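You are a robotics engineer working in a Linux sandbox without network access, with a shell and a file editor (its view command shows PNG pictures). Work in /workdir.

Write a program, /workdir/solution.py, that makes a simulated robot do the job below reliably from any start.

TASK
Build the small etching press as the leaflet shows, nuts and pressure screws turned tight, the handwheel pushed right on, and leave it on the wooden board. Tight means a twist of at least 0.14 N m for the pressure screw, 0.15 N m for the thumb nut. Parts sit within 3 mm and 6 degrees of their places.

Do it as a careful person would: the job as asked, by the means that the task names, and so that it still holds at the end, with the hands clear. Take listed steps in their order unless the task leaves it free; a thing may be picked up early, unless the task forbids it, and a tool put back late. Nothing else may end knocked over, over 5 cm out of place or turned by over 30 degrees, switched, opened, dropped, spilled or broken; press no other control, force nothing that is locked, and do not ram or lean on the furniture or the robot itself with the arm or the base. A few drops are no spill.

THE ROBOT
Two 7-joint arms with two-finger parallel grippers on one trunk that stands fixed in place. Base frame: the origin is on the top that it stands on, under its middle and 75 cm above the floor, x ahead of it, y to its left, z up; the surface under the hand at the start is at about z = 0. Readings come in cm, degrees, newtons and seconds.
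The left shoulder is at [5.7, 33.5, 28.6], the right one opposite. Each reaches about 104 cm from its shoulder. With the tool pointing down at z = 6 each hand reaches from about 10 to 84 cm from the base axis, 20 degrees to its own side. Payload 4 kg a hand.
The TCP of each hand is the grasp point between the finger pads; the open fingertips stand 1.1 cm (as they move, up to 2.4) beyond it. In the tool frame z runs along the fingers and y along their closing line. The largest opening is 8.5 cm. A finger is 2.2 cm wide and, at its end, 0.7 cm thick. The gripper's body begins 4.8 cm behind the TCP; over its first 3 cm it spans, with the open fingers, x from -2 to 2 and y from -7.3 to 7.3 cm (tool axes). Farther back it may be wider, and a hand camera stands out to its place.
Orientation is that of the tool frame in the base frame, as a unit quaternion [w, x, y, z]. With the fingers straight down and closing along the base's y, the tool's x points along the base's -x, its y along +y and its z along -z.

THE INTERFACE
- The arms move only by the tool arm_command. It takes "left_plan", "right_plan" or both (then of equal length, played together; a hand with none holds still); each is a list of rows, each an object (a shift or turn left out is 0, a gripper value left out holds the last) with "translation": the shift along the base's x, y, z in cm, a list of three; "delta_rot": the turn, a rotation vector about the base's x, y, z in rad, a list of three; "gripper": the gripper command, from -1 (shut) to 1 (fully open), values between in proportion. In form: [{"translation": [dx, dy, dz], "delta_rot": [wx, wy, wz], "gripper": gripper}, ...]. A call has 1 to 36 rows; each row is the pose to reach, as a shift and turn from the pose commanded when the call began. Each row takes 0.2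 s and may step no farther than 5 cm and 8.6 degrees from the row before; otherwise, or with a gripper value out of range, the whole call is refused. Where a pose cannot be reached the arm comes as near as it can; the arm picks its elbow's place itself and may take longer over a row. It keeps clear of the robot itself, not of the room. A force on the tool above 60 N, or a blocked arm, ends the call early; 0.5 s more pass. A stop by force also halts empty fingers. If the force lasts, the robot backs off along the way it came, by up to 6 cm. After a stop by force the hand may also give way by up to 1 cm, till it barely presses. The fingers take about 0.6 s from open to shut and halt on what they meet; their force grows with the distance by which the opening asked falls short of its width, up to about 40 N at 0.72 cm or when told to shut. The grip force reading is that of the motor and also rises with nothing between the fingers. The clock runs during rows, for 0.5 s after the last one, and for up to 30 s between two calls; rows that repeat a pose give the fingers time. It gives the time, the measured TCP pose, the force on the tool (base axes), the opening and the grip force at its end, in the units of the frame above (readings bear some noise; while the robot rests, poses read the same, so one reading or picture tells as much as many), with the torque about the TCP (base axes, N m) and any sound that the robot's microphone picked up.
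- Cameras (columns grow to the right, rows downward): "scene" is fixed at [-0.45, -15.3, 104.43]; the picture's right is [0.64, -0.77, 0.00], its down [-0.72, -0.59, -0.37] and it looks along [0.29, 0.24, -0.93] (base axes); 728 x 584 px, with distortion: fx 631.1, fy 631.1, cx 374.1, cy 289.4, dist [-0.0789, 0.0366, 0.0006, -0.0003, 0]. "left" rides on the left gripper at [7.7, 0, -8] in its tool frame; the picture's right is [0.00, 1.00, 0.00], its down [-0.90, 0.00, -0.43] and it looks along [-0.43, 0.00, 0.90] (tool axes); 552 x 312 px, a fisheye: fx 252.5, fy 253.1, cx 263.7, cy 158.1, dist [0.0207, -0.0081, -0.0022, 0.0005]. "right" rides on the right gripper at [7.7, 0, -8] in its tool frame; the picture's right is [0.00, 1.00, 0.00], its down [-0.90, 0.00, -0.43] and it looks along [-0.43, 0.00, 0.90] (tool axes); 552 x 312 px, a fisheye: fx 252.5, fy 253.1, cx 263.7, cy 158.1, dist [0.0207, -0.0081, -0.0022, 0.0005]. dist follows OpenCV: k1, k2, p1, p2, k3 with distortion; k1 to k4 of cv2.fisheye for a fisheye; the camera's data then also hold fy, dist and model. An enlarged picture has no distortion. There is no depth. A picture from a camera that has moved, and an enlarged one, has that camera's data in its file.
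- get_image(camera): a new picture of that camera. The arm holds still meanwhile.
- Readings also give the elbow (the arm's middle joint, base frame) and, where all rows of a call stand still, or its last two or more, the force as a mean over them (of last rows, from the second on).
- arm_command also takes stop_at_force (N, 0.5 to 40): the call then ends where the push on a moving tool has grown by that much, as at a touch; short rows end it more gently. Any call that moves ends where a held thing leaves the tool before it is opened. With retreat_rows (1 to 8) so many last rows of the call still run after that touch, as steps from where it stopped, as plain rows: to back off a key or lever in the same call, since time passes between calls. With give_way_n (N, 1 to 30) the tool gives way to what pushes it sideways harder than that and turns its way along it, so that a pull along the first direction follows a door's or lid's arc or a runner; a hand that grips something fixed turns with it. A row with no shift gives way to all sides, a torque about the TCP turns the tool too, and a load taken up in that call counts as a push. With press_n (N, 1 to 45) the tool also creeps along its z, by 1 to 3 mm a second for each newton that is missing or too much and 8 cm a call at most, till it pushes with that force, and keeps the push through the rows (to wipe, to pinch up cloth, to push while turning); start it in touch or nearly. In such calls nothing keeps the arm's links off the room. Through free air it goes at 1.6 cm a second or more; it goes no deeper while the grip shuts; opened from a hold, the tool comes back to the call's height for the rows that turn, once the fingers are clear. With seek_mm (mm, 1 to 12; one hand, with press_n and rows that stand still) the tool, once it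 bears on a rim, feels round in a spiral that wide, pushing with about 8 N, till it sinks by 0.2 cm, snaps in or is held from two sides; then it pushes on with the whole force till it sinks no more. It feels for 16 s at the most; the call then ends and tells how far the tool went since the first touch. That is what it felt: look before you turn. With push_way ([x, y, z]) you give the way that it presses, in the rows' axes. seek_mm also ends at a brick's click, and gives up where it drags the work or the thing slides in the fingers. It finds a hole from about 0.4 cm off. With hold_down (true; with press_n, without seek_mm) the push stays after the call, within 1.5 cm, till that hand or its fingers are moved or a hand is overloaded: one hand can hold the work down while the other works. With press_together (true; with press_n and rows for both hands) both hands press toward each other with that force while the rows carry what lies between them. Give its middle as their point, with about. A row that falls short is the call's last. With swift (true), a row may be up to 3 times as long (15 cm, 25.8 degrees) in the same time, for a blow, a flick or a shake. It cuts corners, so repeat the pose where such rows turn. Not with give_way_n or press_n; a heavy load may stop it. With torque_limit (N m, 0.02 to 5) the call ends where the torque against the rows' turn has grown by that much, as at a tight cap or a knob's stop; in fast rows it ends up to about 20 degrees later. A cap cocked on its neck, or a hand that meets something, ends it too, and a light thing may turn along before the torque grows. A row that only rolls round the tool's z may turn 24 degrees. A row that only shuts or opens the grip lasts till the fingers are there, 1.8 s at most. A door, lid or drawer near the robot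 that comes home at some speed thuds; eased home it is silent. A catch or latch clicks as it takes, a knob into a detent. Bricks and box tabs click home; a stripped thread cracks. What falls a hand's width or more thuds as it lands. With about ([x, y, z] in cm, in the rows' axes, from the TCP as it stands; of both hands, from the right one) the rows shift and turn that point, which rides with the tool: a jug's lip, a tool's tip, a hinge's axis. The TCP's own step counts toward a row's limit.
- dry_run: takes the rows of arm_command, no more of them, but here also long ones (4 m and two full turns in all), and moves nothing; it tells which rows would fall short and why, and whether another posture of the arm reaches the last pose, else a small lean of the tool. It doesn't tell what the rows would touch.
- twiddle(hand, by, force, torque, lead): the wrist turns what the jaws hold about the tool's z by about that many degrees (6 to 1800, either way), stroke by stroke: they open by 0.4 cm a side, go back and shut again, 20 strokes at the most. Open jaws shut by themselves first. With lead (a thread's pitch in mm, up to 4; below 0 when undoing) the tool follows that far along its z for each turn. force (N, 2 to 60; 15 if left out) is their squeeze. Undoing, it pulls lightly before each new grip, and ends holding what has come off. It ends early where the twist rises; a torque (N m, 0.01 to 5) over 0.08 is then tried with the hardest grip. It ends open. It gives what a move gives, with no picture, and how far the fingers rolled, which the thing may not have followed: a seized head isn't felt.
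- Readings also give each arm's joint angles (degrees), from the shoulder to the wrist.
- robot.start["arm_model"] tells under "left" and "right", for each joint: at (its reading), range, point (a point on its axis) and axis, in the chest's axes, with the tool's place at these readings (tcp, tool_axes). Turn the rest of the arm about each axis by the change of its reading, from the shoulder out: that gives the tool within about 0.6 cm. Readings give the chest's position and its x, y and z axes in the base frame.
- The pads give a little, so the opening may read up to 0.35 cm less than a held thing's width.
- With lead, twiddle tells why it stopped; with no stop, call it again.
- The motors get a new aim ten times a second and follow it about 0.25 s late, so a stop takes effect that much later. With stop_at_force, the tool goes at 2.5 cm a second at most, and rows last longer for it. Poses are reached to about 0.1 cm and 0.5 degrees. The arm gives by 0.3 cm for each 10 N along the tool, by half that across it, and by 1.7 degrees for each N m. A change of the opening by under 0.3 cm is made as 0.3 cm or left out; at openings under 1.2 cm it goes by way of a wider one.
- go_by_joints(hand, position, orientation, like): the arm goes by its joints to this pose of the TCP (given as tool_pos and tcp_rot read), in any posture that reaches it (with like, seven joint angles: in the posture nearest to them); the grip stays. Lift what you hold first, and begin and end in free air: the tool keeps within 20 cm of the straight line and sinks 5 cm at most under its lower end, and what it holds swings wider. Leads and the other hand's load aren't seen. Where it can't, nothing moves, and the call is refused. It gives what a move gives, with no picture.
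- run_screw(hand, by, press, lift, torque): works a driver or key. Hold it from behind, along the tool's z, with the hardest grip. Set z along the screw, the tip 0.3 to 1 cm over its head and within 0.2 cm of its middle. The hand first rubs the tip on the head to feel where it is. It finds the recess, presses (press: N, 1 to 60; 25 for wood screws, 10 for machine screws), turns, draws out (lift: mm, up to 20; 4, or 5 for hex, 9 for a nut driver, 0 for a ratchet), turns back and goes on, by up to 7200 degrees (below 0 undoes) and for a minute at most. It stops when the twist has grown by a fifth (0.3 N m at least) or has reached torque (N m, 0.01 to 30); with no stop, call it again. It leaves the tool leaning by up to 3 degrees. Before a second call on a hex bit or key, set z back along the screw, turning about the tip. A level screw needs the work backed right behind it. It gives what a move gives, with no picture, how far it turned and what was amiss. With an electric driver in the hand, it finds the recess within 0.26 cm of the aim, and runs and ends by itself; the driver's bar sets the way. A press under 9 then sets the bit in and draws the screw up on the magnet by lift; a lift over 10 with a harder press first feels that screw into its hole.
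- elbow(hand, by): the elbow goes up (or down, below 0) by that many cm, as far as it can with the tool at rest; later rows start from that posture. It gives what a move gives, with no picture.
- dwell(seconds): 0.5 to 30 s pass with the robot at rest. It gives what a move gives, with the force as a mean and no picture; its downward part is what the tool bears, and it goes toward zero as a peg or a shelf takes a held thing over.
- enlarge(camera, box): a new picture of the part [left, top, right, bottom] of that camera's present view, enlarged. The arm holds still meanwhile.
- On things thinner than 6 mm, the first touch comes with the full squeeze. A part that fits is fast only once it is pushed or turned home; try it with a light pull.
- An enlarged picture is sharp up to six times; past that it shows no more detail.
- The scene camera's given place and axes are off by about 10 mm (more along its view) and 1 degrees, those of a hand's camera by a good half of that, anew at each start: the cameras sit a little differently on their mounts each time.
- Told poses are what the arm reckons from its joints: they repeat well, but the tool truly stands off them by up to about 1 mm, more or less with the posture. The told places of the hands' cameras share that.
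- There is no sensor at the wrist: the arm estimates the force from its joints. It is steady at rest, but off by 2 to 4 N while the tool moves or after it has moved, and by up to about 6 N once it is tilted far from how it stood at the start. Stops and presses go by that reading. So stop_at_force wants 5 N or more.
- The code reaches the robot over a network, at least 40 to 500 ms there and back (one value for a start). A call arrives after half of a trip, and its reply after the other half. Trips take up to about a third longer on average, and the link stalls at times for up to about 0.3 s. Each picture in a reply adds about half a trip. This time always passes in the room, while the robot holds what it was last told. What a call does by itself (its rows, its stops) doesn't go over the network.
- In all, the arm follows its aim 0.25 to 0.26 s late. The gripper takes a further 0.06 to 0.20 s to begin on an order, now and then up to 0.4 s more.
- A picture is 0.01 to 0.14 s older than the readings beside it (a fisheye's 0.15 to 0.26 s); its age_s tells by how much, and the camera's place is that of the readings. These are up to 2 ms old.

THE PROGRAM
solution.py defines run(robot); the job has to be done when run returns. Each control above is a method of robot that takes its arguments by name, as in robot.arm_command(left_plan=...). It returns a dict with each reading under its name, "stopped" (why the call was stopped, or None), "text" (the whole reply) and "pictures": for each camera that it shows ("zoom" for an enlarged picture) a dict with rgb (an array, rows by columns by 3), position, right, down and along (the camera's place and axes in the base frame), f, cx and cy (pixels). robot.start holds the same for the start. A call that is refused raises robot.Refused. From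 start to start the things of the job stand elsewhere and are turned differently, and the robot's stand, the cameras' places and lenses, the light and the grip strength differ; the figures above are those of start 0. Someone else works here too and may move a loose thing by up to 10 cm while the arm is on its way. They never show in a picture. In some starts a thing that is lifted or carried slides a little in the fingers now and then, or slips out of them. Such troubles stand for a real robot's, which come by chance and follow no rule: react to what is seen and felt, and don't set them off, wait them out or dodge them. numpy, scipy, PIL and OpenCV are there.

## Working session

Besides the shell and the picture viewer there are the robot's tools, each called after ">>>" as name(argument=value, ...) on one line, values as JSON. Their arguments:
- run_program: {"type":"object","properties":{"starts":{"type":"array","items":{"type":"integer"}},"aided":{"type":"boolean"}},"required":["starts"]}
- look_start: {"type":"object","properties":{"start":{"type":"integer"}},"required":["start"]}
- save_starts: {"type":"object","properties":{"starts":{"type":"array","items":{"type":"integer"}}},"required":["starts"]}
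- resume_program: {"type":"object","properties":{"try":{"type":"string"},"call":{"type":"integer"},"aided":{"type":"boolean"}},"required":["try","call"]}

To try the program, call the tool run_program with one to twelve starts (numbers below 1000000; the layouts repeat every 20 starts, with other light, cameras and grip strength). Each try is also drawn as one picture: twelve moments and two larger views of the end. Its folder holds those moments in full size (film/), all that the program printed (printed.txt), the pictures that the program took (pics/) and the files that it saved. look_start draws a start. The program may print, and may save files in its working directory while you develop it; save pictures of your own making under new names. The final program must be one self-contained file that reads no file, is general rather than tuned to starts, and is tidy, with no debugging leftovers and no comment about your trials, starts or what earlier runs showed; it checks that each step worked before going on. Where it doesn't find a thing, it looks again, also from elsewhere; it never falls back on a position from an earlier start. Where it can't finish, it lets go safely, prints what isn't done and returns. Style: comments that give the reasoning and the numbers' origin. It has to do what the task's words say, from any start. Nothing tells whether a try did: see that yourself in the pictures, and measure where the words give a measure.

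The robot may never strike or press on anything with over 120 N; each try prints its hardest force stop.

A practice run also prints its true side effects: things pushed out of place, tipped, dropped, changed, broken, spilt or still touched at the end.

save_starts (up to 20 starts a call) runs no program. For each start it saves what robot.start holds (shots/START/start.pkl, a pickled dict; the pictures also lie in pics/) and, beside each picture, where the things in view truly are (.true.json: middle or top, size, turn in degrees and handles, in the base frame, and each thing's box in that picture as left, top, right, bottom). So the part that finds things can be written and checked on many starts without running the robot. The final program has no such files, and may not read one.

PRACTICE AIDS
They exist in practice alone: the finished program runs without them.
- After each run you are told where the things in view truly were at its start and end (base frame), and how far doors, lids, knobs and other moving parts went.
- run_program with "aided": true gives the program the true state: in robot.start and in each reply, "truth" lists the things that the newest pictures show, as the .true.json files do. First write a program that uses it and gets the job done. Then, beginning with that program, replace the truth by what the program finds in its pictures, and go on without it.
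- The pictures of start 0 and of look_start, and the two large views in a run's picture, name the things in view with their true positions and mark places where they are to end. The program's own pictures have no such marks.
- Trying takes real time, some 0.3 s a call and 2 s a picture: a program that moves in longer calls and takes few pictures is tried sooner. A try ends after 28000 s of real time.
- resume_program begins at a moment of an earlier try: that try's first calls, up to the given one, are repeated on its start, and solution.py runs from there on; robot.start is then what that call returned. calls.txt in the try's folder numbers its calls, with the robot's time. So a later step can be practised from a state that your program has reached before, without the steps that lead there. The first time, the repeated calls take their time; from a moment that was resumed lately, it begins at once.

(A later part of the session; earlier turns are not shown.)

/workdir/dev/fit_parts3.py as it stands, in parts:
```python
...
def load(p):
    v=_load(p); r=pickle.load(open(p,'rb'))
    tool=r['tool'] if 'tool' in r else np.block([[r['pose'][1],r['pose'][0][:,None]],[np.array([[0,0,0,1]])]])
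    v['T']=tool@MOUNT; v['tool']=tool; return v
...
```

```bash
cd /workdir && cat src/d_vision.py src/e_arm.py && cat dev/t_cal2.py && cat solution.py
```

```text
# ----------------------------------------------------------------------------------------------
# Vision: a shape is found and measured by laying its edges on those of a picture
# ----------------------------------------------------------------------------------------------

def camera_pose(data):
    pose = np.eye(4)
    axes = np.array([data['right'], data['down'], data['along']]).T
    pose[:3, :3] = Rotation.from_matrix(axes).as_matrix()
    pose[:3, 3] = data['position']
    return pose


class Picture:
    """An enlarged (so undistorted) picture from a hand's camera."""

    def __init__(self, data, mount_error):
        self.told = camera_pose(data)
        self.pose = nudged(self.told, mount_error)
        self.focal = data['f']
        self.centre = np.array([data['cx'], data['cy']])
        self.image = cv2.GaussianBlur(data['rgb'].astype(np.float32), (0, 0), 0.9)
        self.size = np.array(self.image.shape[1::-1])

    def pixels(self, in_camera):
        return self.centre + self.focal * in_camera[..., :2] / np.maximum(in_camera[..., 2:], 0.1)

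    def project(self, points):
        return self.pixels(apply(inv(self.pose), points))

    def covers(self, pixels, margin=5):
        return ((pixels > margin) & (pixels < self.size - margin)).all(axis=-1)

    def sample(self, pixels):
        return cv2.remap(self.image, pixels.astype(np.float32), None, cv2.INTER_LINEAR,
                         borderMode=cv2.BORDER_REPLICATE)

    def nearest_edges(self, pixels, along, reach):
        """Across each model edge: how many pixels off the picture's edge lies, and its weight."""
        across = along[:, ::-1] * (-1, 1)
        step = max(0.5, reach / 20)
        steps = np.arange(-reach - 2 * step, reach + 2.01 * step, step)
        line = pixels[:, None] + steps[None, :, None] * across[:, None]
        colours = sum(self.sample(line + k * along[:, None]) for k in (-2, 0, 2)) / 3
        slope = np.linalg.norm(colours[:, 2:] - colours[:, :-2], axis=2) / (2 * step)
        before, here, after = slope[:, :-2], slope[:, 1:-1], slope[:, 2:]
        # Past 12 levels a pixel an edge is beyond doubt, so from there on nearness decides.
        merit = ((here >= after) & (here > before)) * np.minimum(here, 12 + 0.1 * here)
        merit = merit * np.exp(-(steps[2:-2] / reach) ** 2)
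        best = np.arange(len(pixels)), merit.argmax(axis=1)
        bend = np.minimum(before[best] - 2 * here[best] + after[best], -1e-6)
        offset = steps[2:-2][best[1]] + step * 0.5 * (before[best] - after[best]) / bend
        # Grain and soft shadows stay under about 2.5 levels a pixel.
        weight = np.clip((here[best] - 2.5) / 6, 0, 1) * (merit[best] > 0)
        return across, np.where(weight > 0, offset, 0), weight


def edges_in(picture, shape, in_camera, screens, most):
    """The shape's edge points that the picture shows: points, pixels and directions."""
    eye = inv(in_camera)[:3, 3]
    shown = shape.seen_from(eye, most)
    for screen, screen_pose in screens:
        to_screen = inv(screen_pose) @ picture.pose @ in_camera
        shown = shown[~screen.hides(apply(to_screen, shape.points[shown]), apply(to_screen, eye))]
    points = shape.points[shown]
    seen = apply(in_camera, points)
    pixels = picture.pixels(seen)
    along = picture.pixels(apply(in_camera, points + 0.01 * shape.ways[shown])) - pixels
    length = np.linalg.norm(along, axis=1)
    # An edge seen end on has no direction in the picture.
    keep = picture.covers(pixels) & (length > 0.002 * picture.focal / np.maximum(seen[:, 2], 0.1))
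    return points[keep], pixels[keep], along[keep] / length[keep, None]


def adjust(shape, pictures, in_camera, spread, reach, screens=(), most=600):
    """Robust least squares for the unknowns x of in_camera(x, k), the shape's pose in camera k.

    spread says how far each unknown may be expected from 0, and reach how many pixels the edges
    may be off at first. Gives x, the share of edge points that then match, and x's scatter.
    """
    spread = np.asarray(spread, float)
    x = np.zeros(len(spread))
    reaches = [r for r in reach * 0.6 ** np.arange(8) if r > 3.2] + [3, 2.5, 2.5]
    for reach in reaches:
        slopes, offsets, weights = [], [], []
        for k, picture in enumerate(pictures):
            points, pixels, along = edges_in(picture, shape, in_camera(x, k), screens, most)
            if len(points) < 12:
                continue
            across, offset, weight = picture.nearest_edges(pixels, along, reach)
            moved = [picture.pixels(apply(in_camera(x + 1e-3 * unit, k), points)) - pixels
                     for unit in np.eye(len(x))]
            slopes.append(1e3 * (np.array(moved) * across).sum(axis=2).T)
            offsets.append(offset)
            weights.append(weight)
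        if not slopes:
            return x, 0.0, spread
        slope, offset, weight = np.vstack(slopes), np.hstack(offsets), np.hstack(weights)
        step = np.zeros(len(x))
        for _ in range(6):
            # Neighbouring points share their errors, so four of them count as one.
            trust = weight / (1 + ((slope @ step - offset) / (reach / 3)) ** 2) / 4
            firmness = slope.T @ (slope * trust[:, None]) + np.diag(spread ** -2)
            step = np.linalg.solve(firmness, slope.T @ (trust * offset) - x / spread ** 2)
        x = x + step
    match = np.mean(np.minimum(1, 2 * weight) * (abs(slope @ step - offset) < 1.2))
    return x, float(match), np.sqrt(np.diag(np.linalg.inv(firmness)))


def plan_view(picture, level, centre, half, cell):
    """The edges of a level square as seen in the picture, with doubled angles (no sign)."""
    line = np.arange(-round(half / cell), round(half / cell) + 1) * cell
    xs, ys = np.meshgrid(centre[0] + line, centre[1] + line)
    pixels = picture.project(np.dstack([xs, ys, np.full_like(xs, level)]))
    image = cv2.GaussianBlur(picture.sample(pixels), (0, 0), 0.6)
    gx, gy = (cv2.Sobel(image, cv2.CV_32F, *way, scale=1 / 8) for way in ((1, 0), (0, 1)))
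    field = np.dstack([(gx * gx - gy * gy).sum(2), 2 * (gx * gy).sum(2)])
    # Saturating at about 7 levels a cell makes faint and glaring edges count alike.
    field /= np.linalg.norm(field, axis=2, keepdims=True) + 7 ** 2
    return field * picture.covers(pixels, 2)[..., None]


def scan(picture, shape, stances, level, centre, half, cell, tile=None, keep=3):
    """The likeliest poses within a square, best first. A stance is a pose at x = y = 0."""
    tiles = max(1, round(2 * half / tile)) if tile else 1
    span = math.ceil(half / tiles / cell)
    radius = np.linalg.norm(shape.corners, axis=1).max()
    pad = math.ceil(1.5 * radius / cell) + 2
    eye = picture.pose[:3, 3]
    found = []
    for i, j in itertools.product(range(tiles), repeat=2):
        middle = np.array(centre[:2]) + (np.array([i, j]) - (tiles - 1) / 2) * 2 * span * cell
        field = plan_view(picture, level, middle, (span + pad) * cell, cell)
        scores = []
        for stance in stances:
            pose = shift(*middle) @ stance
            shown = shape.seen_from(apply(inv(pose), eye), 200)
            ends = [apply(pose, shape.points[shown] + k * shape.ways[shown]) - eye
                    for k in (0, 0.01)]
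            start, end = (eye[:2] + ray[:, :2] * (level - eye[2]) / ray[:, 2:] for ray in ends)
            angle = 2 * np.arctan2(*(end - start).T[::-1])
            cells = np.clip(np.round((start - middle) / cell).astype(int) + pad, 0, 2 * pad)
            low, high = cells.min(axis=0), cells.max(axis=0)
            stencil = np.zeros((*(high - low + 1)[::-1], 2), np.float32)
            np.add.at(stencil, tuple((cells - low).T[::-1]),
                      -np.c_[np.cos(angle), np.sin(angle)] / len(angle))
            part = field[low[1]:high[1] + 2 * span + 1, low[0]:high[0] + 2 * span + 1]
            scores.append(cv2.matchTemplate(np.ascontiguousarray(part), stencil, cv2.TM_CCORR))
        best, which = np.max(scores, axis=0), np.argmax(scores, axis=0)
        apart = 2 * round(0.4 / cell) + 1
        for row, column in np.argwhere(best >= cv2.dilate(best, np.ones((apart, apart)))):
            at = middle + (np.array([column, row]) - span) * cell
            found.append((best[row, column], at, which[row, column]))
    found.sort(key=lambda entry: -entry[0])
    return [(float(score), shift(*at) @ stances[k]) for score, at, k in found[:keep]]


DOWN = turn(y=180)

def tool_pose(x, y, z, yaw=0.0):
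    return shift(x, y, z) @ turn(z=yaw) @ DOWN

class Arm:
    def __init__(self, robot, side):
        self.robot, self.side = robot, side
        self.note(robot.start)
        self.lens = robot.start['pictures'][side]
        self.mount = inv(self.pose) @ camera_pose(self.lens)
        self.mount_error = np.zeros(6)

    def note(self, reply):
        self.reply = reply
        read = lambda name: np.array(reply[f'{self.side}_{name}'], float)
        self.pose = shift(*read('tool_pos'))
        self.pose[:3, :3] = Rotation.from_quat(np.roll(read('tcp_rot'), -1)).as_matrix()
        self.joints, self.force = read('joint angles'), read('force')
        self.opening = float(read('opening'))
        return reply

    def rows(self, goal, step=3.0):
        way = goal[:3,3]-self.pose[:3,3]; spin = turn_of(goal @ inv(self.pose))
        n = max(1, math.ceil(norm(way)/step), math.ceil(norm(spin)/7))
        return [dict(translation=list(way*k/n), delta_rot=list(np.radians(spin)*k/n)) for k in range(1,n+1)]

    def go(self, goal, grip=None, step=3.0, rest=1, **kw):
        rows = self.rows(goal, step); rows += [dict(rows[-1]) for _ in range(rest)]
        if grip is not None:
            for r in rows: r['gripper'] = grip/8.5*2-1
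        return self.note(self.robot.arm_command(**{self.side+'_plan': rows}, **kw))

    def look(self, points):
        rays = apply(inv(nudged(self.pose @ self.mount, self.mount_error)), points)
        off = np.hypot(rays[:, 0], rays[:, 1])[:, None]
        pixels = (self.lens['cx'], self.lens['cy']) + self.lens['f'] * np.arctan2(off, rays[:, 2:]) * rays[:, :2] / (off + 1e-9)
        size = self.lens['rgb'].shape[1::-1]
        corners = np.clip([pixels.min(0), pixels.max(0)], 0, size)
        return self.snap([int(v) for v in corners.ravel()])

    def snap(self, box):
        self.raw = self.robot.enlarge(camera=self.side, box=box)
        return Picture(self.raw['pictures']['zoom'], self.mount_error)
exec(open('/workdir/dev/t_cal.py').read().split("if __name__")[0])
from scipy.optimize import least_squares
np.set_printoptions(suppress=True,linewidth=160)
def calib(files,off=0):
    pics=[ld(f) for f in files]; own=[]
    for p in pics:
        p.centre=p.centre-off
        c=scan(p,FR,[shift(z=.9+z)@turn(z=a) for a in range(-12,13,3) for z in(-1,0,1)],5.5,(31.8,11.1),3,.12)
        x,m,sd=adjust(FR,[p],lambda x,k:inv(p.pose)@nudged(c[0][1],x),[1,1,1,2,2,2],20)
        own.append(inv(p.pose)@nudged(c[0][1],x))
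    for mode in('cam','tool'):
        def res(x):
            out=[]
            for p,o in zip(pics,own):
                C=nudged(p.told if mode=='cam' else p.tool@MOUNT,x[:6])
                E=inv(shift(x[6],x[7],.9+5)@turn(z=x[8]))@C@o@shift(z=5)
                out.append(np.r_[E[:3,3]/.03,turn_of(E)/.12])
            return np.concatenate(out)
        s=least_squares(res,[0]*6+[31.8,11.1,0]); r=s.fun.reshape(-1,6)*([.03]*3+[.12]*3); print(off,mode,np.round(s.x,3),'rms',r.std(0).round(3),'mean',r.mean(0).round(2))
    return s.x
if __name__=='__main__':
  for off in(0,.5):
    calib([f'runs/004_start0/cal{n}.pkl' for n in range(5)],off)
    calib([f'runs/003_start0/F{n}.pkl' for n in range(6)],off)
import itertools
import math

import cv2
import numpy as np
from scipy.spatial import ConvexHull
from scipy.spatial.transform import Rotation


# ----------------------------------------------------------------------------------------------
# Poses: 4 x 4 matrices, lengths in cm, angles in degrees
# ----------------------------------------------------------------------------------------------

def shift(x=0.0, y=0.0, z=0.0):
    pose = np.eye(4)
    pose[:3, 3] = x, y, z
    return pose


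def turn(x=0.0, y=0.0, z=0.0):
    """The pose that turns by this rotation vector."""
    pose = np.eye(4)
    pose[:3, :3] = cv2.Rodrigues(np.radians([float(x), float(y), float(z)]))[0]
    return pose


def inv(pose):
    back = np.eye(4)
    back[:3, :3] = pose[:3, :3].T
    back[:3, 3] = -pose[:3, :3].T @ pose[:3, 3]
    return back


def apply(pose, points):
    return np.asarray(points, float) @ pose[:3, :3].T + pose[:3, 3]


def nudged(pose, by):
    """The pose shifted by by[:3] and turned by by[3:], both in its own axes."""
    return pose @ shift(*by[:3]) @ turn(*by[3:6])


def turn_of(pose):
    return np.degrees(Rotation.from_matrix(pose[:3, :3]).as_rotvec())


def yaw_of(pose):
    return math.degrees(math.atan2(pose[1, 0], pose[0, 0]))


def wrap(angle, period=360.0):
    return (angle + period / 2) % period - period / 2


def norm(vector):
    return float(np.linalg.norm(vector))


# ----------------------------------------------------------------------------------------------
# Shapes: unions of convex solids, with the edges that a camera can see on them
# ----------------------------------------------------------------------------------------------

def box(xs, ys, zs):
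    return np.array(list(itertools.product(xs, ys, zs)), float)


def slab(xs, outline):
    """A convex outline of (y, z) corners, drawn out along x."""
    return np.array([(x, y, z) for x in xs for y, z in outline], float)


def lathe(profile, axis=2, at=(0, 0, 0), sides=32):
    """A convex body of revolution from (place along the axis, radius) pairs."""
    angles = np.arange(sides) * 2 * np.pi / sides
    points = np.array([(r * np.cos(a), r * np.sin(a), h) for h, r in profile for a in angles])
    return np.roll(points, axis + 1, axis=1) + at


def mirrored(solids, *axes):
    for axis in axes:
        solids = solids + [solid * np.where(np.arange(3) == axis, -1, 1) for solid in solids]
    return solids


class Shape:
    """Solids hide what lies behind them; loops are the rims of holes; bulk has no sharp edge."""

    def __init__(self, solids, loops=(), bulk=(), step=0.15):
        self.corners = np.vstack([*solids, *loops, *bulk])
        hulls = [ConvexHull(solid) for solid in [*solids, *bulk]]
        planes = [np.unique(hull.equations.round(5) + 0.0, axis=0) for hull in hulls]
        self.planes = np.vstack(planes)
        self.firsts = np.cumsum([0] + [len(p) for p in planes[:-1]])
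        edges, start = [], 0
        for hull in hulls[:len(solids)]:
            for face, others in enumerate(hull.neighbors):
                for k, other in enumerate(others):
                    normals = hull.equations[[face, other], :3]
                    if other > face and normals[0] @ normals[1] < 0.9999:
                        edges.append((*(start + np.delete(hull.simplices[face], k)), normals))
< truncated lines 325-369 >
..., eye, most=None):
        """The numbers of the edge points that show, thinned out to about so many."""
        facing = np.einsum('nij,nj->ni', self.faces, eye - self.points)
        shown = np.flatnonzero(self.real & (~self.round | (facing[:, 0] * facing[:, 1] < 0)))
        if most and len(shown) > 2 * most:
            shown = shown[np.linspace(0, len(shown) - 1, 2 * most).astype(int)]
        return shown[~self.hides(self.points[shown], eye)]


BOARD = 0.9

def rim(radius, at, axis=2, sides=24):
    return lathe([(0, radius)], axis, at, sides)

def frame_shape():
    xs = (5.0, 6.0)
    cheek = [slab(xs, outline) for outline in (
        [(0, .8), (1.22, .8), (1.22, 1.4), (0, 1.4)],
        [(1.22, .8), (3.6, .8), (3.6, 7.8), (1.42, 7.8), (1.22, 7.5)],
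        [(3.6, .8), (4.6, .8), (4.6, 4.6), (3.6, 5.8)],
        [(4.6, .8), (5.87, .8), (5.87, 4.1), (5.6, 4.6), (4.6, 4.6)],
        [(5.87, .8), (6.53, .8), (6.53, 2.9), (5.87, 2.9)],
        [(6.53, .8), (8.4, .8), (7.6, 4.6), (6.8, 4.6), (6.53, 4.1)])]
    stud = lathe([(7.8, .3), (9.55, .3), (9.7, .2)], at=(5.5, 2.7, 0), sides=16)
    return Shape(mirrored(cheek + [stud], 0, 1), bulk=[box((-6.6, 6.6), (-9, 9), (0, .8))])
# ----------------------------------------------------------------------------------------------
# Vision: a shape is found and measured by laying its edges on those of a picture
# ----------------------------------------------------------------------------------------------

def camera_pose(data):
    pose = np.eye(4)
    axes = np.array([data['right'], data['down'], data['along']]).T
    pose[:3, :3] = Rotation.from_matrix(axes).as_matrix()
    pose[:3, 3] = data['position']
    return pose


class Picture:
    """An enlarged (so undistorted) picture from a hand's camera."""

    def __init__(self, data, mount_error):
        self.told = camera_pose(data)
        self.pose = nudged(self.told, mount_error)
        self.focal = data['f']
        self.centre = np.array([data['cx'], data['cy']])
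        self.image = cv2.GaussianBlur(data['rgb'].astype(np.float32), (0, 0), 0.9)
        self.size = np.array(self.image.shape[1::-1])

    def pixels(self, in_camera):
        return self.centre + self.focal * in_camera[..., :2] / np.maximum(in_camera[..., 2:], 0.1)

    def project(self, points):
        return self.pixels(apply(inv(self.pose), points))

    def covers(self, pixels, margin=5):
        return ((pixels > margin) & (pixels < self.size - margin)).all(axis=-1)

    def sample(self, pixels):
        return cv2.remap(self.image, pixels.astype(np.float32), None, cv2.INTER_LINEAR,
                         borderMode=cv2.BORDER_REPLICATE)

    def nearest_edges(self, pixels, along, reach):
        """Across each model edge: how many pixels off the picture's edge lies, and its weight."""
        across = along[:, ::-1] * (-1, 1)
        step = max(0.5, reach / 20)
        steps = np.arange(-reach - 2 * step, reach + 2.01 * step, step)
        line = pixels[:, None] + steps[None, :, None] * across[:, None]
        colours = sum(self.sample(line + k * along[:, None]) for k in (-2, 0, 2)) / 3
        slope = np.linalg.norm(colours[:, 2:] - colours[:, :-2], axis=2) / (2 * step)
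        before, here, after = slope[:, :-2], slope[:, 1:-1], slope[:, 2:]
        # Past 12 levels a pixel an edge is beyond doubt, so from there on nearness decides.
        merit = ((here >= after) & (here > before)) * np.minimum(here, 12 + 0.1 * here)
        merit = merit * np.exp(-(steps[2:-2] / reach) ** 2)
        best = np.arange(len(pixels)), merit.argmax(axis=1)
        bend = np.minimum(before[best] - 2 * here[best] + after[best], -1e-6)
        offset = steps[2:-2][best[1]] + step * 0.5 * (before[best] - after[best]) / bend
        # Grain and soft shadows stay under about 2.5 levels a pixel.
        weight = np.clip((here[best] - 2.5) / 6, 0, 1) * (merit[best] > 0)
        return across, np.where(weight > 0, offset, 0), weight


def edges_in(picture, shape, in_camera, screens, most):
    """The shape's edge points that the picture shows: points, pixels and directions."""
    eye = inv(in_camera)[:3, 3]
    shown = shape.seen_from(eye, most)
    for screen, screen_pose in screens:
        to_screen = inv(screen_pose) @ picture.pose @ in_camera
        shown = shown[~screen.hides(apply(to_screen, shape.points[shown]), apply(to_screen, eye))]
    points = shape.points[shown]
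    seen = apply(in_camera, points)
    pixels = picture.pixels(seen)
    along = picture.pixels(apply(in_camera, points + 0.01 * shape.ways[shown])) - pixels
    length = np.linalg.norm(along, axis=1)
    # An edge seen end on has no direction in the picture.
    keep = picture.covers(pixels) & (length > 0.002 * picture.focal / np.maximum(seen[:, 2], 0.1))
    return points[keep], pixels[keep], along[keep] / length[keep, None]


def adjust(shape, pictures, in_camera, spread, reach, screens=(), most=600):
    """Robust least squares for the unknowns x of in_camera(x, k), the shape's pose in camera k.

    spread says how far each unknown may be expected from 0, and reach how many pixels the edges
    may be off at first. Gives x, the share of edge points that then match, and x's scatter.
    """
    spread = np.asarray(spread, float)
    x = np.zeros(len(spread))
    reaches = [r for r in reach * 0.6 ** np.arange(8) if r > 3.2] + [3, 2.5, 2.5]
    for reach in reaches:
        slopes, offsets, weights = [], [], []
        for k, picture in enumerate(pictures):
            points, pixels, along = edges_in(picture, shape, in_camera(x, k), screens, most)
            if len(points) < 12:
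                continue
            across, offset, weight = picture.nearest_edges(pixels, along, reach)
            moved = [picture.pixels(apply(in_camera(x + 1e-3 * unit, k), points)) - pixels
                     for unit in np.eye(len(x))]
            slopes.append(1e3 * (np.array(moved) * across).sum(axis=2).T)
            offsets.append(offset)
            weights.append(weight)
        if not slopes:
            return x, 0.0, spread
        slope, offset, weight = np.vstack(slopes), np.hstack(offsets), np.hstack(weights)
        step = np.zeros(len(x))
        for _ in range(6):
            # Neighbouring points share their errors, so four of them count as one.
            trust = weight / (1 + ((slope @ step - offset) / (reach / 3)) ** 2) / 4
            firmness = slope.T @ (slope * trust[:, None]) + np.diag(spread ** -2)
            step = np.linalg.solve(firmness, slope.T @ (trust * offset) - x / spread ** 2)
        x = x + step
    match = np.mean(np.minimum(1, 2 * weight) * (abs(slope @ step - offset) < 1.2))
    return x, float(match), np.sqrt(np.diag(np.linalg.inv(firmness)))


def plan_view(picture, level, centre, half, cell):
    """The edges of a level square as seen in the picture, with doubled angles (no sign)."""
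    line = np.arange(-round(half / cell), round(half / cell) + 1) * cell
    xs, ys = np.meshgrid(centre[0] + line, centre[1] + line)
    pixels = picture.project(np.dstack([xs, ys, np.full_like(xs, level)]))
    image = cv2.GaussianBlur(picture.sample(pixels), (0, 0), 0.6)
    gx, gy = (cv2.Sobel(image, cv2.CV_32F, *way, scale=1 / 8) for way in ((1, 0), (0, 1)))
    field = np.dstack([(gx * gx - gy * gy).sum(2), 2 * (gx * gy).sum(2)])
    # Saturating at about 7 levels a cell makes faint and glaring edges count alike.
    field /= np.linalg.norm(field, axis=2, keepdims=True) + 7 ** 2
    return field * picture.covers(pixels, 2)[..., None]


def scan(picture, shape, stances, level, centre, half, cell, tile=None, keep=3):
    """The likeliest poses within a square, best first. A stance is a pose at x = y = 0."""
    tiles = max(1, round(2 * half / tile)) if tile else 1
    span = math.ceil(half / tiles / cell)
    radius = np.linalg.norm(shape.corners, axis=1).max()
    pad = math.ceil(1.5 * radius / cell) + 2
    eye = picture.pose[:3, 3]
    found = []
    for i, j in itertools.product(range(tiles), repeat=2):
        middle = np.array(centre[:2]) + (np.array([i, j]) - (tiles - 1) / 2) * 2 * span * cell
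        field = plan_view(picture, level, middle, (span + pad) * cell, cell)
        scores = []
        for stance in stances:
            pose = shift(*middle) @ stance
            shown = shape.seen_from(apply(inv(pose), eye), 200)
            ends = [apply(pose, shape.points[shown] + k * shape.ways[shown]) - eye
                    for k in (0, 0.01)]
            start, end = (eye[:2] + ray[:, :2] * (level - eye[2]) / ray[:, 2:] for ray in ends)
            angle = 2 * np.arctan2(*(end - start).T[::-1])
            cells = np.clip(np.round((start - middle) / cell).astype(int) + pad, 0, 2 * pad)
            low, high = cells.min(axis=0), cells.max(axis=0)
            stencil = np.zeros((*(high - low + 1)[::-1], 2), np.float32)
            np.add.at(stencil, tuple((cells - low).T[::-1]),
                      -np.c_[np.cos(angle), np.sin(angle)] / len(angle))
            part = field[low[1]:high[1] + 2 * span + 1, low[0]:high[0] + 2 * span + 1]
            scores.append(cv2.matchTemplate(np.ascontiguousarray(part), stencil, cv2.TM_CCORR))
        best, which = np.max(scores, axis=0), np.argmax(scores, axis=0)
        apart = 2 * round(0.4 / cell) + 1
        for row, column in np.argwhere(best >= cv2.dilate(best, np.ones((apart, apart)))):
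            at = middle + (np.array([column, row]) - span) * cell
            found.append((best[row, column], at, which[row, column]))
    found.sort(key=lambda entry: -entry[0])
    return [(float(score), shift(*at) @ stances[k]) for score, at, k in found[:keep]]


DOWN = turn(y=180)

def tool_pose(x, y, z, yaw=0.0):
    return shift(x, y, z) @ turn(z=yaw) @ DOWN

class Arm:
    def __init__(self, robot, side):
        self.robot, self.side = robot, side
        self.note(robot.start)
        self.lens = robot.start['pictures'][side]
        self.mount = inv(self.pose) @ camera_pose(self.lens)
        self.mount_error = np.zeros(6)

    def note(self, reply):
        self.reply = reply
        read = lambda name: np.array(reply[f'{self.side}_{name}'], float)
        self.pose = shift(*read('tool_pos'))
        self.pose[:3, :3] = Rotation.from_quat(np.roll(read('tcp_rot'), -1)).as_matrix()
        self.joints, self.force = read('joint angles'), read('force')
        self.opening = float(read('opening'))
        return reply

    def rows(self, goal, step=3.0):
        way = goal[:3,3]-self.pose[:3,3]; spin = turn_of(goal @ inv(self.pose))
        n = max(1, math.ceil(norm(way)/step), math.ceil(norm(spin)/7))
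        return [dict(translation=list(way*k/n), delta_rot=list(np.radians(spin)*k/n)) for k in range(1,n+1)]

    def go(self, goal, grip=None, step=3.0, rest=1, **kw):
        rows = self.rows(goal, step); rows += [dict(rows[-1]) for _ in range(rest)]
        if grip is not None:
            for r in rows: r['gripper'] = grip/8.5*2-1
        return self.note(self.robot.arm_command(**{self.side+'_plan': rows}, **kw))

    def look(self, points):
        rays = apply(inv(nudged(self.pose @ self.mount, self.mount_error)), points)
        off = np.hypot(rays[:, 0], rays[:, 1])[:, None]
        pixels = (self.lens['cx'], self.lens['cy']) + self.lens['f'] * np.arctan2(off, rays[:, 2:]) * rays[:, :2] / (off + 1e-9)
        size = self.lens['rgb'].shape[1::-1]
        corners = np.clip([pixels.min(0), pixels.max(0)], 0, size)
        return self.snap([int(v) for v in corners.ravel()])

    def snap(self, box):
        self.raw = self.robot.enlarge(camera=self.side, box=box)
        return Picture(self.raw['pictures']['zoom'], self.mount_error)
import pickle
from PIL import Image
def run(robot):
    L,R=Arm(robot,'left'),Arm(robot,'right')
    def save(a,n):
        r=dict(a.raw); r['tool']=a.pose; r['opening']=a.opening; r['joints']=a.joints
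        pickle.dump(r,open(n+'.pkl','wb')); Image.fromarray(r['pictures']['zoom']['rgb']).save(n+'.png')
        z=r['pictures']['zoom']; print(n,z['f'],z['cx'],z['cy'],z['rgb'].shape, 'mount',np.round((inv(a.pose)@camera_pose(z))[:3,3],3),np.round(turn_of(inv(a.pose)@camera_pose(z)),2))
    def st(a,t): print(t,a.reply['time_s'],np.round(a.pose[:3,3],2),np.round(turn_of(a.pose@inv(DOWN)),2),a.joints,a.force,a.opening,a.reply['stopped'])
    print(robot.dry_run(right_plan=[dict(translation=[-25,-16,-26])]))
    print(robot.dry_run(right_plan=[dict(translation=[-5,0,0]),dict(translation=[-5,0,0],delta_rot=[0,0,-2.]),dict(translation=[-5,0,0],delta_rot=[0,0,-4.])])['text'])
    R.go(tool_pose(35,-50,30,-60)); st(R,'park')
    F=np.array([31.8,11.1,0.9]); fr=box((-7,7),(-9,9),(0,10))+F
    L.go(tool_pose(36,11,32)); L.snap([0,0,552,312]); save(L,'wide0'); L.snap([60,0,480,240]); save(L,'wide1')
    for n,(dx,dy,z,yaw) in enumerate([(0,0,24,0),(3,3,20,60),(-3,0,24,120),(0,-3,21,180),(3,2,23,240)]):
        L.go(tool_pose(F[0]+dx,F[1]+dy,z,yaw)); st(L,'cal'); L.look(fr); save(L,f'cal{n}')
    L.go(tool_pose(31.8,11.1,20,90)); st(L,'m0')
    for k in range(2): L.note(robot.dwell(seconds=0.5)); st(L,'dwell')
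    for d in [(.05,0,0),(.05,0,0),(.05,0,0),(-.05,0,0),(-.05,0,0),(-.05,0,0),(0,.1,0),(0,-.1,0),(0,0,-3),(0,0,3),(0,0,-3)]:
        g=shift(*d)@L.pose; L.go(g); st(L,str(d)); print('   err',np.round(L.pose[:3,3]-g[:3,3],2))
    L.go(tool_pose(30,25,20,90))
    for w in (8.5,5,3,1.6,0):
        L.go(L.pose,grip=w,rest=3); st(L,'grip'); L.snap([140,170,400,312]); save(L,f'fing{w}')
    for n,(p,half,yaw) in enumerate([((41.3,34.6,3),10,60),((41.3,34.6,3),10,120),((26.8,33.1,3),7,60),((26.8,33.1,3),7,130),((27,40.1,2.4),7,130),((27,40.1,2.4),7,180)]):
        L.go(tool_pose(p[0]+(3 if n>1 else 0),p[1],19,yaw),grip=8.5); st(L,'p'); L.look(box(*[(-half,half)]*2,(0,1))+p); save(L,f'p{n}')
    # left hand seen from the right hand and the scene camera
    L.go(tool_pose(35,25,22,90)); L.go(tool_pose(33,20,16,0)); st(L,'pose')
    R.raw=robot.enlarge(camera='scene',box=[170,100,370,300]); save(R,'hand_s')
    R.go(shift(33,-15,24)@turn(z=90)@turn(y=-45)@DOWN if 0 else tool_pose(35,-20,26,-10)); 
    R.go(shift(33,-6,20)@turn(z=60)@turn(y=-45)@DOWN); st(R,'see'); R.look(box((-13,13),(-9,9),(-3,20))+(33,20,16)); save(R,'hand0')
    L.go(tool_pose(33,20,16,90),grip=2); R.look(box((-13,13),(-9,9),(-3,20))+(33,20,16)); save(R,'hand1')
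    L.go(tool_pose(33,20,16,0),grip=2); R.look(box((-13,13),(-9,9),(-3,20))+(33,20,16)); save(R,'hand2')
    R.go(tool_pose(34,-20,24,-10)); R.go(tool_pose(32,-21,22,-160)); R.go(shift(28,-21,18)@turn(z=-180)@turn(y=-25)@DOWN); st(R,'w'); R.look(box((-5,5),(-5,5),(-5,5))+(23.8,-20.9,4.9)); save(R,'wheelback')
    g=tool_pose(32,-10,25,-100); q=Rotation.from_matrix(g[:3,:3]).as_quat()
    r=robot.go_by_joints(hand='right',position=list(g[:3,3]),orientation=list(np.roll(q,1)),like=[40,20,0,95,0,65,40]); R.note(r); print(r['text'])
    for g in [tool_pose(32,-10,15,-100),tool_pose(32,10,28,-100),tool_pose(32,-10,25,-100)]:
        L.go(tool_pose(35,45,28,60)); R.go(g); st(R,'after')
```

View /workdir/start0/pics/000_scene.png

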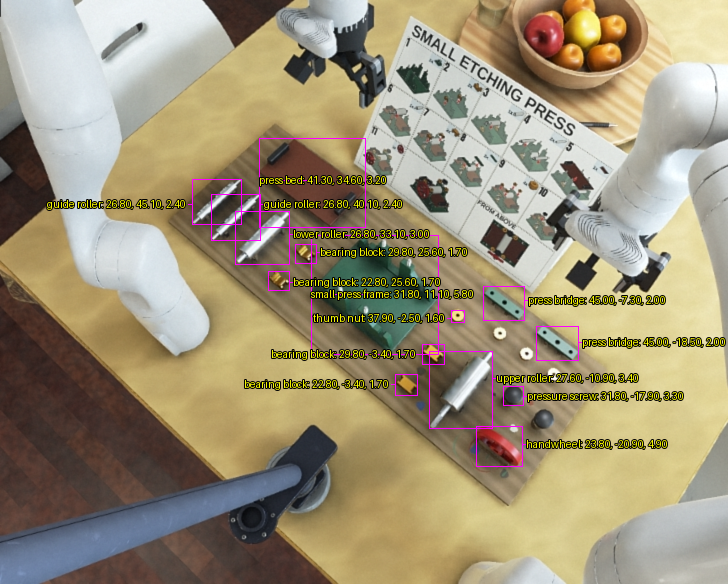

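```bash
cd /workdir && cat dev/fit_parts.py | head -120; cat dev/t_cal.py; cat dev/util.py; cat dev/mont.py
```

```text
exec(open('/workdir/dev/dimfit.py').read())
CR=[.28,-.602,-.844,.065,-.231,-.166]
def ring(r,axis,at,sides=24,ph=0):
    a=np.radians(ph)+np.arange(sides)*2*np.pi/sides
    return np.roll(np.c_[r*np.cos(a),r*np.sin(a),0*a],axis+1,axis=1)+at
def run(build,P,fixed,items,out,C=CR,reaches=(25,15,8,5,3,2,2),csig=1e-5,scale=1,S0={}):
    P=dict(P); S={k:(1e-5 if k in fixed else .1) for k in P}; S.update(S0); names=list(P)
    views=[]
    for i in range(6): P[f'c{i}']=C[i]; S[f'c{i}']=csig
    for n,(name,T) in enumerate(items):
        v=load(name if name[0]=='/' else f'/workdir/runs/003_start0/{name}.pkl'); v['k']=n; v['P']=T; views.append(v)
        for j in range(6): P[f'e{n}_{j}']=0;S[f'e{n}_{j}']=.05 if j<3 else .1
    def place(p,v): return inv(nudged(v['T'],[p[f'c{i}'] for i in range(6)]))@nudged(v['P'],[p[f'e{v["k"]}_{j}'] for j in range(6)])
    x,sd,sh=fit(build,list(P),list(P.values()),list(S.values()),views,place,reaches=reaches,step=.08)
    print({k:round(float(x[k]),3) for k in names+[f'c{i}' for i in range(6)]})
    print([np.round([x[f'e{n}_{j}'] for j in range(3)],2).tolist() for n in range(len(items))])
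    sheet([draw(v,sh,place(x,v),scale) for v in views],out)
    return x
def block(p):
    h=p['h']; xs=(-p['t'],p['t'])
    q=[slab(xs,[(0,-h),(p['a'],-h),(p['a'],p['fz']),(0,p['fz'])]),
       slab(xs,[(p['a'],-h),(p['b'],-h),(p['b'],p['bz']),(p['a'],p['fz'])]),
       slab(xs,[(p['b'],-h),(p['g']-p['gc'],-h),(p['g'],-h+p['gz']),(p['g'],h-p['gz']),(p['g']-p['gc'],h),(p['m'],h),(p['b'],p['mz'])]),
       slab((p['ti'],p['t']),[(p['g']-.25,-h),(p['L']-p['lc'],-h),(p['L'],-h+p['lz']),(p['L'],h-p['lz']),(p['L']-p['lc'],h),(p['g']-.25,h)])]
    return mirrored(q,0,1),[],[]
PB=dict(h=.8,t=.8,a=.3,fz=-.1,b=.52,bz=.15,g=1.2,gc=.12,gz=.2,m=.8,mz=.45,ti=.52,L=1.6,lc=.15,lz=.2)
if __name__=='__main__':
    w=sys.argv[1]
    if w=='ub':
        it=[(f'ub{n}',shift(x,11.1-14.5,1.7)@turn(y=180)) for n in range(3) for x in(22.84,29.84)]
        run(block,PB,['h','L'],it,'/tmp/a.png')
    if w=='br':
        def b(p): return [box((-p['w'],p['w']),(-p['L'],p['L']),(-p['h'],p['h']))],[ring(r,2,(0,y,p['h'])) for r,y in((p['r'],-p['y']),(p['R'],0),(p['r'],p['y']))],[]
        run(b,dict(w=.9,L=3.7,h=.4,r=.35,R=.42,y=2.7),[],[(f'br{n}',shift(45.04,-7.3,2)) for n in range(3)],'/tmp/a.png')
    if w=='nut':
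        def b(p): return [lathe([(-p['h'],p['R']),(p['h'],p['R'])],sides=48)],[ring(p['r'],2,(0,0,p['h']))],[]
        run(b,dict(R=1.03,h=.65,r=.31),[],[(f'nut{n}',shift(40.04,-8.9,1.55)) for n in range(3)],'/tmp/a.png',reaches=(40,25,15,8,5,3,3))
    if w=='sc':
        def b(p): return [lathe([(p['k0'],p['R']),(p['k1'],p['R'])]),lathe([(2.9,p['r']),(p['k0'],p['r'])]),lathe([(0.9,p['cr']),(p['cz'],p['cr'])])],[],[]
        run(b,dict(R=1.47,k0=4.3,k1=5.3,r=.4,cr=1.1,cz=2.9),[],[(f'sc{n}',shift(31.84,y,0)) for n in range(3) for y in(-17.9,-22.9)],'/tmp/a.png',S0=dict(k0=.4,k1=.4,cz=.4))
    if w=='ur':
        def b(p): return [lathe([(-p['l'],p['R']-p['c']),(-p['l']+p['c'],p['R']),(p['l']-p['c'],p['R']),(p['l'],p['R']-p['c'])],0,sides=48),lathe([(p['j0'],p['r']),(p['j1'],p['r'])],0),apply(turn(x=p['ph']),lathe([(p['e'],p['tr']),(p['e']+p['tl'],p['hr']),(p['j0'],p['hr'])],0,sides=6))],[],[]
        run(b,dict(l=4.6,R=1.8,c=.1,j0=-6.8,j1=6.4,r=.5,ph=0,e=-9.6,tr=.36,tl=.3,hr=.46),[],[(f'{k}{n}',shift(29.24,-10.9,3.4)) for k in('ur','ue') for n in range(3)],'/tmp/a.png',S0=dict(ph=20,j0=.4,l=.3))
import pickle,time
for f in 'a_base b_shape c_kit d_vision e_arm'.split(): exec(open(f'/workdir/src/{f}.py').read())
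FR=frame_shape()
MOUNT=shift(7.7,0,-8)@turn(y=-25.6)@turn(z=90)
def ld(p):
    r=pickle.load(open(p,'rb')); pic=Picture(r['pictures']['zoom'],np.zeros(6))
    tool=r['tool'] if 'tool' in r else np.block([[r['pose'][1],r['pose'][0][:,None]],[np.array([[0,0,0,1]])]])
    pic.tool=tool; return pic
if __name__=='__main__':
  print(np.round(turn_of(MOUNT),2))
  for name,files in (('left',[f'runs/004_start0/cal{n}.pkl' for n in range(5)]),('right',[f'runs/003_start0/F{n}.pkl' for n in range(6)])):
    pics=[ld(f) for f in files]
    F0=shift(31.8,11.1,.9); own=[]
    for p in pics:
        t=time.time()
        c=scan(p,FR,[shift(z=.9)@turn(z=a) for a in range(-12,13,3)],5.5,(31.8,11.1),3,.12)
        x,m,sd=adjust(FR,[p],lambda x,k:inv(p.pose)@nudged(c[0][1],x),[1,1,1,2,2,2],20)
        own.append(inv(p.pose)@nudged(c[0][1],x))
        print(round(c[0][0],2),round(c[1][0],2),np.round(nudged(c[0][1],x)[:3,3],2),round(m,2),np.round(sd,3),round(time.time()-t,2))
    from scipy.optimize import least_squares
    for mode in('cam','tool'):
        def res(x):
            out=[]
            for p,o in zip(pics,own):
                C=nudged(p.told if mode=='cam' else p.tool@MOUNT,x[:6])
                E=inv(shift(x[6],x[7],.9+5)@turn(z=x[8]))@C@o@shift(z=5)
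                out.append(np.r_[E[:3,3]/.03,turn_of(E)/.08])
            return np.concatenate(out)
        s=least_squares(res,[0]*6+[31.8,11.1,0]); print(name,mode,np.round(s.x,3)); print(np.round(s.fun.reshape(-1,6)*([.03]*3+[.08]*3),3))
import numpy as np, math, pickle
from scipy.spatial.transform import Rotation as Rot
from PIL import Image
def qR(q): return Rot.from_quat([q[1],q[2],q[3],q[0]]).as_matrix()
DOWN=np.array([[-1,0,0],[0,1,0],[0,0,-1.]])
def Rz(d): return Rot.from_euler('z',d,degrees=True).as_matrix()
def Ry(d): return Rot.from_euler('y',d,degrees=True).as_matrix()
def Rx(d): return Rot.from_euler('x',d,degrees=True).as_matrix()
class A:
    def __init__(s,robot):
        s.r=robot; s.last=robot.start; s.n=0
        s.p={h:np.array(robot.start[h+'_tool_pos'],float) for h in('left','right')}
        s.R={h:qR(robot.start[h+'_tcp_rot']) for h in('left','right')}
    def move(s,h,p,R=None,g=None,step=4.,**kw):
        p=np.array(p,float); R=s.R[h] if R is None else R
        d=p-s.p[h]; w=Rot.from_matrix(R@s.R[h].T).as_rotvec()
        n=max(1,math.ceil(np.linalg.norm(d)/step),math.ceil(np.degrees(np.linalg.norm(w))/8))
        rows=[dict(translation=list(d*k/n),delta_rot=list(w*k/n)) for k in range(1,n+1)]
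        rows.append(dict(rows[-1]))
        if g is not None:
            for r in rows: r['gripper']=g
        s.last=s.r.arm_command(**{h+'_plan':rows},**kw)
        s.p[h]=p; s.R[h]=R
        return s.last
    def save(s,rep,name):
        for c,p in rep['pictures'].items():
            Image.fromarray(p['rgb']).save(f'{name}_{c}.png')
        pickle.dump(rep,open(name+'.pkl','wb'))
def fish_project(pic,P):
    d=np.asarray(P,float)-pic['position']
    x,y,z=d@pic['right'],d@pic['down'],d@pic['along']
    r=np.hypot(x,y); th=np.arctan2(r,z); k=pic['dist']
    td=th*(1+k[0]*th**2+k[1]*th**4+k[2]*th**6+k[3]*th**8)
    return np.array([pic['cx']+pic['f']*td*x/max(r,1e-9),pic['cy']+pic['fy']*td*y/max(r,1e-9)])
def zoom_at(a,h,P,half,name):
    # half: half width in cm
    pic=dict(a.r.start['pictures'][h])
    p0=np.array(a.r.start[h+'_tool_pos']);R0=qR(a.r.start[h+'_tcp_rot'])
    p=np.array(a.last[h+'_tool_pos']);R=qR(a.last[h+'_tcp_rot'])
    T=R@R0.T
    pic['position']=p+T@(pic['position']-p0)
    for k in('right','down','along'): pic[k]=T@pic[k]
    u=fish_project(pic,P); w=pic['f']*half/np.linalg.norm(np.array(P)-pic['position'])
    box=[max(0,u[0]-w),max(0,u[1]-w),min(552,u[0]+w),min(312,u[1]+w)]
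    r=a.r.enlarge(camera=h,box=[int(round(b)) for b in box])
    r=dict(r); r['pose']=(p,R); r['box']=box
    a.save(r,name); return r
def view(a,h,P,dist,az,tilt,up=0):
    # camera looks at P from dist; tool leans by tilt (deg) so the camera looks flatter; up: target is that many deg above picture centre
    R=Rz(az)@Ry(-tilt)@DOWN
    ang=np.radians(25.5-up)
    ray=R@np.array([-np.sin(ang),0,np.cos(ang)])
    cam=np.array(P)-dist*ray
    p=cam-R@np.array([7.7,0,-8])
    return p,R
import sys
from PIL import Image, ImageDraw
def mont(fs,out,cols=2,scale=1):
    ims=[Image.open(f).convert('RGB') for f in fs]
    if scale!=1: ims=[i.resize((int(i.width*scale),int(i.height*scale)),Image.LANCZOS) for i in ims]
    w=max(i.width for i in ims);h=max(i.height for i in ims)
    W=Image.new('RGB',(w*cols,h*((len(ims)+cols-1)//cols)))
    for k,i in enumerate(ims):
        ImageDraw.Draw(i).text((3,3),fs[k].split('/')[-1],fill=(255,0,255))
        W.paste(i,((k%cols)*w,(k//cols)*h))
    W.save(out)
if __name__=='__main__':
    mont(sys.argv[4:],sys.argv[1],int(sys.argv[2]),float(sys.argv[3]))
```

```bash
cd /workdir && ls shots/0 shots/0/pics runs runs/003_start0 runs/004_start0; python3 -c "
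import json,pickle
t=json.load(open('shots/0/pics/000_scene.true.json'))
print(json.dumps(t)[:5000])
s=pickle.load(open('shots/0/start.pkl','rb'))
print(s.keys()); print(json.dumps(s['arm_model'])[:3000])
"
```

```text
runs:
002_start0
003_start0
004_start0

runs/003_start0:
F0.pkl
F0_zoom.png
F1.pkl
F1_zoom.png
F2.pkl
F2_zoom.png
F3.pkl
F3_zoom.png
F4.pkl
F4_zoom.png
F5.pkl
F5_zoom.png
F6.pkl
F6_zoom.png
Fa0.pkl
Fa0_zoom.png
Fa1.pkl
Fa1_zoom.png
Fa2.pkl
Fa2_zoom.png
Fa3.pkl
Fa3_zoom.png
Fa4.pkl
Fa4_zoom.png
Fa5.pkl
Fa5_zoom.png
Fa6.pkl
Fa6_zoom.png
Fb0.pkl
Fb0_zoom.png
Fb1.pkl
Fb1_zoom.png
Fb2.pkl
Fb2_zoom.png
Fb3.pkl
Fb3_zoom.png
Fb4.pkl
Fb4_zoom.png
Fb5.pkl
Fb5_zoom.png
Fb6.pkl
Fb6_zoom.png
bed0.pkl
bed0_zoom.png
bed1.pkl
bed1_zoom.png
bed2.pkl
bed2_zoom.png
bed3.pkl
bed3_zoom.png
br0.pkl
br0_zoom.png
br1.pkl
br1_zoom.png
br2.pkl
br2_zoom.png
calls.txt
film
film.png
gr0.pkl
gr0_zoom.png
gr1.pkl
gr1_zoom.png
gr2.pkl
gr2_zoom.png
gr3.pkl
gr3_zoom.png
hw0.pkl
hw0_zoom.png
hw1.pkl
hw1_zoom.png
hw2.pkl
hw2_zoom.png
lb0.pkl
lb0_zoom.png
lb1.pkl
lb1_zoom.png
lb2.pkl
lb2_zoom.png
lb3.pkl
lb3_zoom.png
lr0.pkl
lr0_zoom.png
lr1.pkl
lr1_zoom.png
lr2.pkl
lr2_zoom.png
lr3.pkl
lr3_zoom.png
nut0.pkl
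nut0_zoom.png
nut1.pkl
nut1_zoom.png
nut2.pkl
nut2_zoom.png
pics
printed.txt
sc0.pkl
sc0_zoom.png
sc1.pkl
sc1_zoom.png
sc2.pkl
sc2_zoom.png
solution.py
ub0.pkl
ub0_zoom.png
ub1.pkl
ub1_zoom.png
ub2.pkl
ub2_zoom.png
ue0.pkl
ue0_zoom.png
ue1.pkl
ue1_zoom.png
ue2.pkl
ue2_zoom.png
ur0.pkl
ur0_zoom.png
ur1.pkl
ur1_zoom.png
ur2.pkl
ur2_zoom.png

runs/004_start0:
cal0.pkl
cal0.png
cal1.pkl
cal1.png
cal2.pkl
cal2.png
cal3.pkl
cal3.png
cal4.pkl
cal4.png
calls.txt
film
film.png
fing0.pkl
fing0.png
fing1.6.pkl
fing1.6.png
fing3.pkl
fing3.png
fing5.pkl
fing5.png
fing8.5.pkl
fing8.5.png
hand0.pkl
hand0.png
hand1.pkl
hand1.png
hand2.pkl
hand2.png
hand_s.pkl
hand_s.png
p0.pkl
p0.png
p1.pkl
p1.png
p2.pkl
p2.png
p3.pkl
p3.png
p4.pkl
p4.png
p5.pkl
p5.png
pics
printed.txt
solution.py
wheelback.pkl
wheelback.png
wide0.pkl
wide0.png
wide1.pkl
wide1.png

shots/0:
pics
start.pkl

shots/0/pics:
000_left.json
000_left.png
000_left.true.json
000_right.json
000_right.png
000_right.true.json
000_scene.json
000_scene.png
000_scene.true.json
{"time_s": 0.0, "things": [{"name": "small press frame", "centre": [31.8, 11.1, 5.8], "size": [18.0, 13.2, 9.7], "yaw": -90.0, "tilt": 0, "foot_top_z": [0.9, 10.6], "box": [311, 235, 438, 354]}, {"name": "wooden board", "top": [32.8, 11.1, 0.0], "size": [82.0, 30.0], "yaw": -90.0}, {"name": "bearing block", "centre": [22.8, 25.6, 1.7], "size": [3.2, 1.6, 1.6], "yaw": -90.0, "tilt": 0, "foot_top_z": [0.9, 2.5], "box": [268, 271, 289, 290]}, {"name": "bearing block", "centre": [22.8, -3.4, 1.7], "size": [3.2, 1.6, 1.6], "yaw": 90.0, "tilt": 180, "foot_top_z": [0.9, 2.5], "box": [395, 374, 417, 395]}, {"name": "guide roller", "centre": [26.8, 40.1, 2.4], "size": [1.6, 1.6, 12.0], "yaw": -90.0, "tilt": 90, "foot_top_z": [1.5, 3.3], "box": [211, 194, 260, 240]}, {"name":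 "bearing block", "centre": [29.8, 25.6, 1.7], "size": [3.2, 1.6, 1.6], "yaw": -90.0, "tilt": 0, "foot_top_z": [0.9, 2.5], "box": [295, 244, 316, 263]}, {"name": "bearing block", "centre": [29.8, -3.4, 1.7], "size": [3.2, 1.6, 1.6], "yaw": 90.0, "tilt": 180, "foot_top_z": [0.9, 2.5], "box": [422, 344, 444, 364]}, {"name": "guide roller", "centre": [26.8, 45.1, 2.4], "size": [1.6, 1.6, 12.0], "yaw": -90.0, "tilt": 90, "foot_top_z": [1.5, 3.3], "box": [192, 179, 241, 224]}, {"name": "lower roller", "centre": [26.8, 33.1, 3.0], "size": [2.8, 2.8, 12.8], "yaw": -90.0, "tilt": 90, "foot_top_z": [1.6, 4.4], "box": [235, 211, 289, 264]}, {"name": "upper roller", "centre": [27.6, -10.9, 3.4], "size": [3.6, 3.6, 16.0], "yaw": -90.0, "tilt": 90, "foot_top_z": [1.6, 5.2], "box": [429, 351, 492, 428]}, {"name": "press bed", "centre": [41.3, 34.6, 3.2], "size": [18.0, 9.8, 2.2], "yaw": -90.0, "tilt": 0, "foot_top_z": [2.1, 4.3], "box": [259, 138, 365, 227]}, {"name": "handwheel", "centre": [23.8, -20.9, 4.9], "size": [8.0, 7.9, 1.8], "yaw": -90.0, "tilt": 90, "foot_top_z": [1.0, 8.9], "box": [476, 426, 522, 466]}, {"name": "press bridge", "centre": [45.0, -7.3, 2.0], "size": [7.4, 1.8, 0.8], "yaw": -90.0, "tilt": 0, "foot_top_z": [1.6, 2.4], "box": [483, 286, 524, 320]}, {"name": "press bridge", "centre": [45.0, -18.5, 2.0], "size": [7.4, 1.8, 0.8], "yaw": -90.0, "tilt": 0, "foot_top_z": [1.6, 2.4], "box": [536, 326, 578, 360]}, {"name": "pressure screw", "centre": [31.8, -17.9, 3.3], "size": [3.0, 3.0, 4.7], "yaw": -90.0, "tilt": 0, "foot_top_z": [0.9, 5.6], "box": [503, 386, 523, 405]}, {"name": "thumb nut", "centre": [37.9, -2.5, 1.6], "size": [2.1, 2.1, 1.3], "yaw": 1.0, "tilt": 0, "foot_top_z": [0.9, 2.2], "box": [451, 310, 464, 322]}]}
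dict_keys(['stopped', 'text', 'time_s', 'left_tool_pos', 'left_tcp_rot', 'left_force', 'left_moment', 'left_opening', 'left_grasp_force', 'left_joint angles', 'left_elbow', 'right_tool_pos', 'right_tcp_rot', 'right_force', 'right_moment', 'right_opening', 'right_grasp_force', 'right_joint angles', 'right_elbow', 'chest position', 'chest axes', 'pictures', 'arm_model'])
{"left": {"at": [-32.64, 20.45, -51.89, 92.04, 16.46, 75.57, 158.35], "range": [[-175.0, 175.0], [-126.0, 126.0], [-175.0, 175.0], [2.0, 145.0], [-175.0, 175.0], [-117.0, 117.0], [-175.0, 175.0]], "point": [[6.0, 33.0, -12.83], [5.71, 33.45, 0.0], [11.56, 37.95, 19.72], [17.56, 41.33, 39.6], [36.14, 33.3, 34.59], [45.67, 29.5, 31.96], [45.67, 29.47, 15.21]], "axis": [[0.0, 0.0, -1.0], [-0.5393, 0.8421, 0.0], [0.2942, 0.1884, 0.937], [0.288, 0.9173, -0.2749], [0.9002, -0.3573, -0.2489], [0.3688, 0.9295, -0.0005], [0.0001, -0.0006, -1.0]], "slides": [false, false, false, false, false, false, false], "tcp": [45.67, 29.47, 1.01], "tool_axes": [[-1.0, -0.0003, -0.0001], [-0.0003, 1.0, -0.0006], [0.0001, -0.0006, -1.0]]}, "right": {"at": [-1.95, 19.32, -39.03, 85.83, 12.31, 79.09, 142.22], "range": [[-175.0, 175.0], [-126.0, 126.0], [-175.0, 175.0], [2.0, 145.0], [-175.0, 175.0], [-117.0, 117.0], [-175.0, 175.0]], "point": [[6.0, -33.0, -12.83], [5.98, -33.54, 0.0], [12.92, -34.41, 19.86], [19.51, -34.14, 39.84], [35.32, -21.08, 36.06], [43.53, -14.69, 34.08], [43.56, -14.68, 17.33]], "axis": [[0.0, 0.0, 1.0], [0.034, 0.9994, 0.0], [-0.3306, 0.0112, -0.9437], [-0.5675, 0.7966, 0.2083], [-0.7761, -0.602, 0.1877], [-0.6131, 0.79, -0.0012], [-0.002, 0.0, 1.0]], "slides": [false, false, false, false, false, false, false], "tcp": [43.59, -14.68, 3.13], "tool_axes": [[-1.0, -0.0006, -0.002], [-0.0006, 1.0, 0.0], [0.002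, 0.0, -1.0]]}}
```

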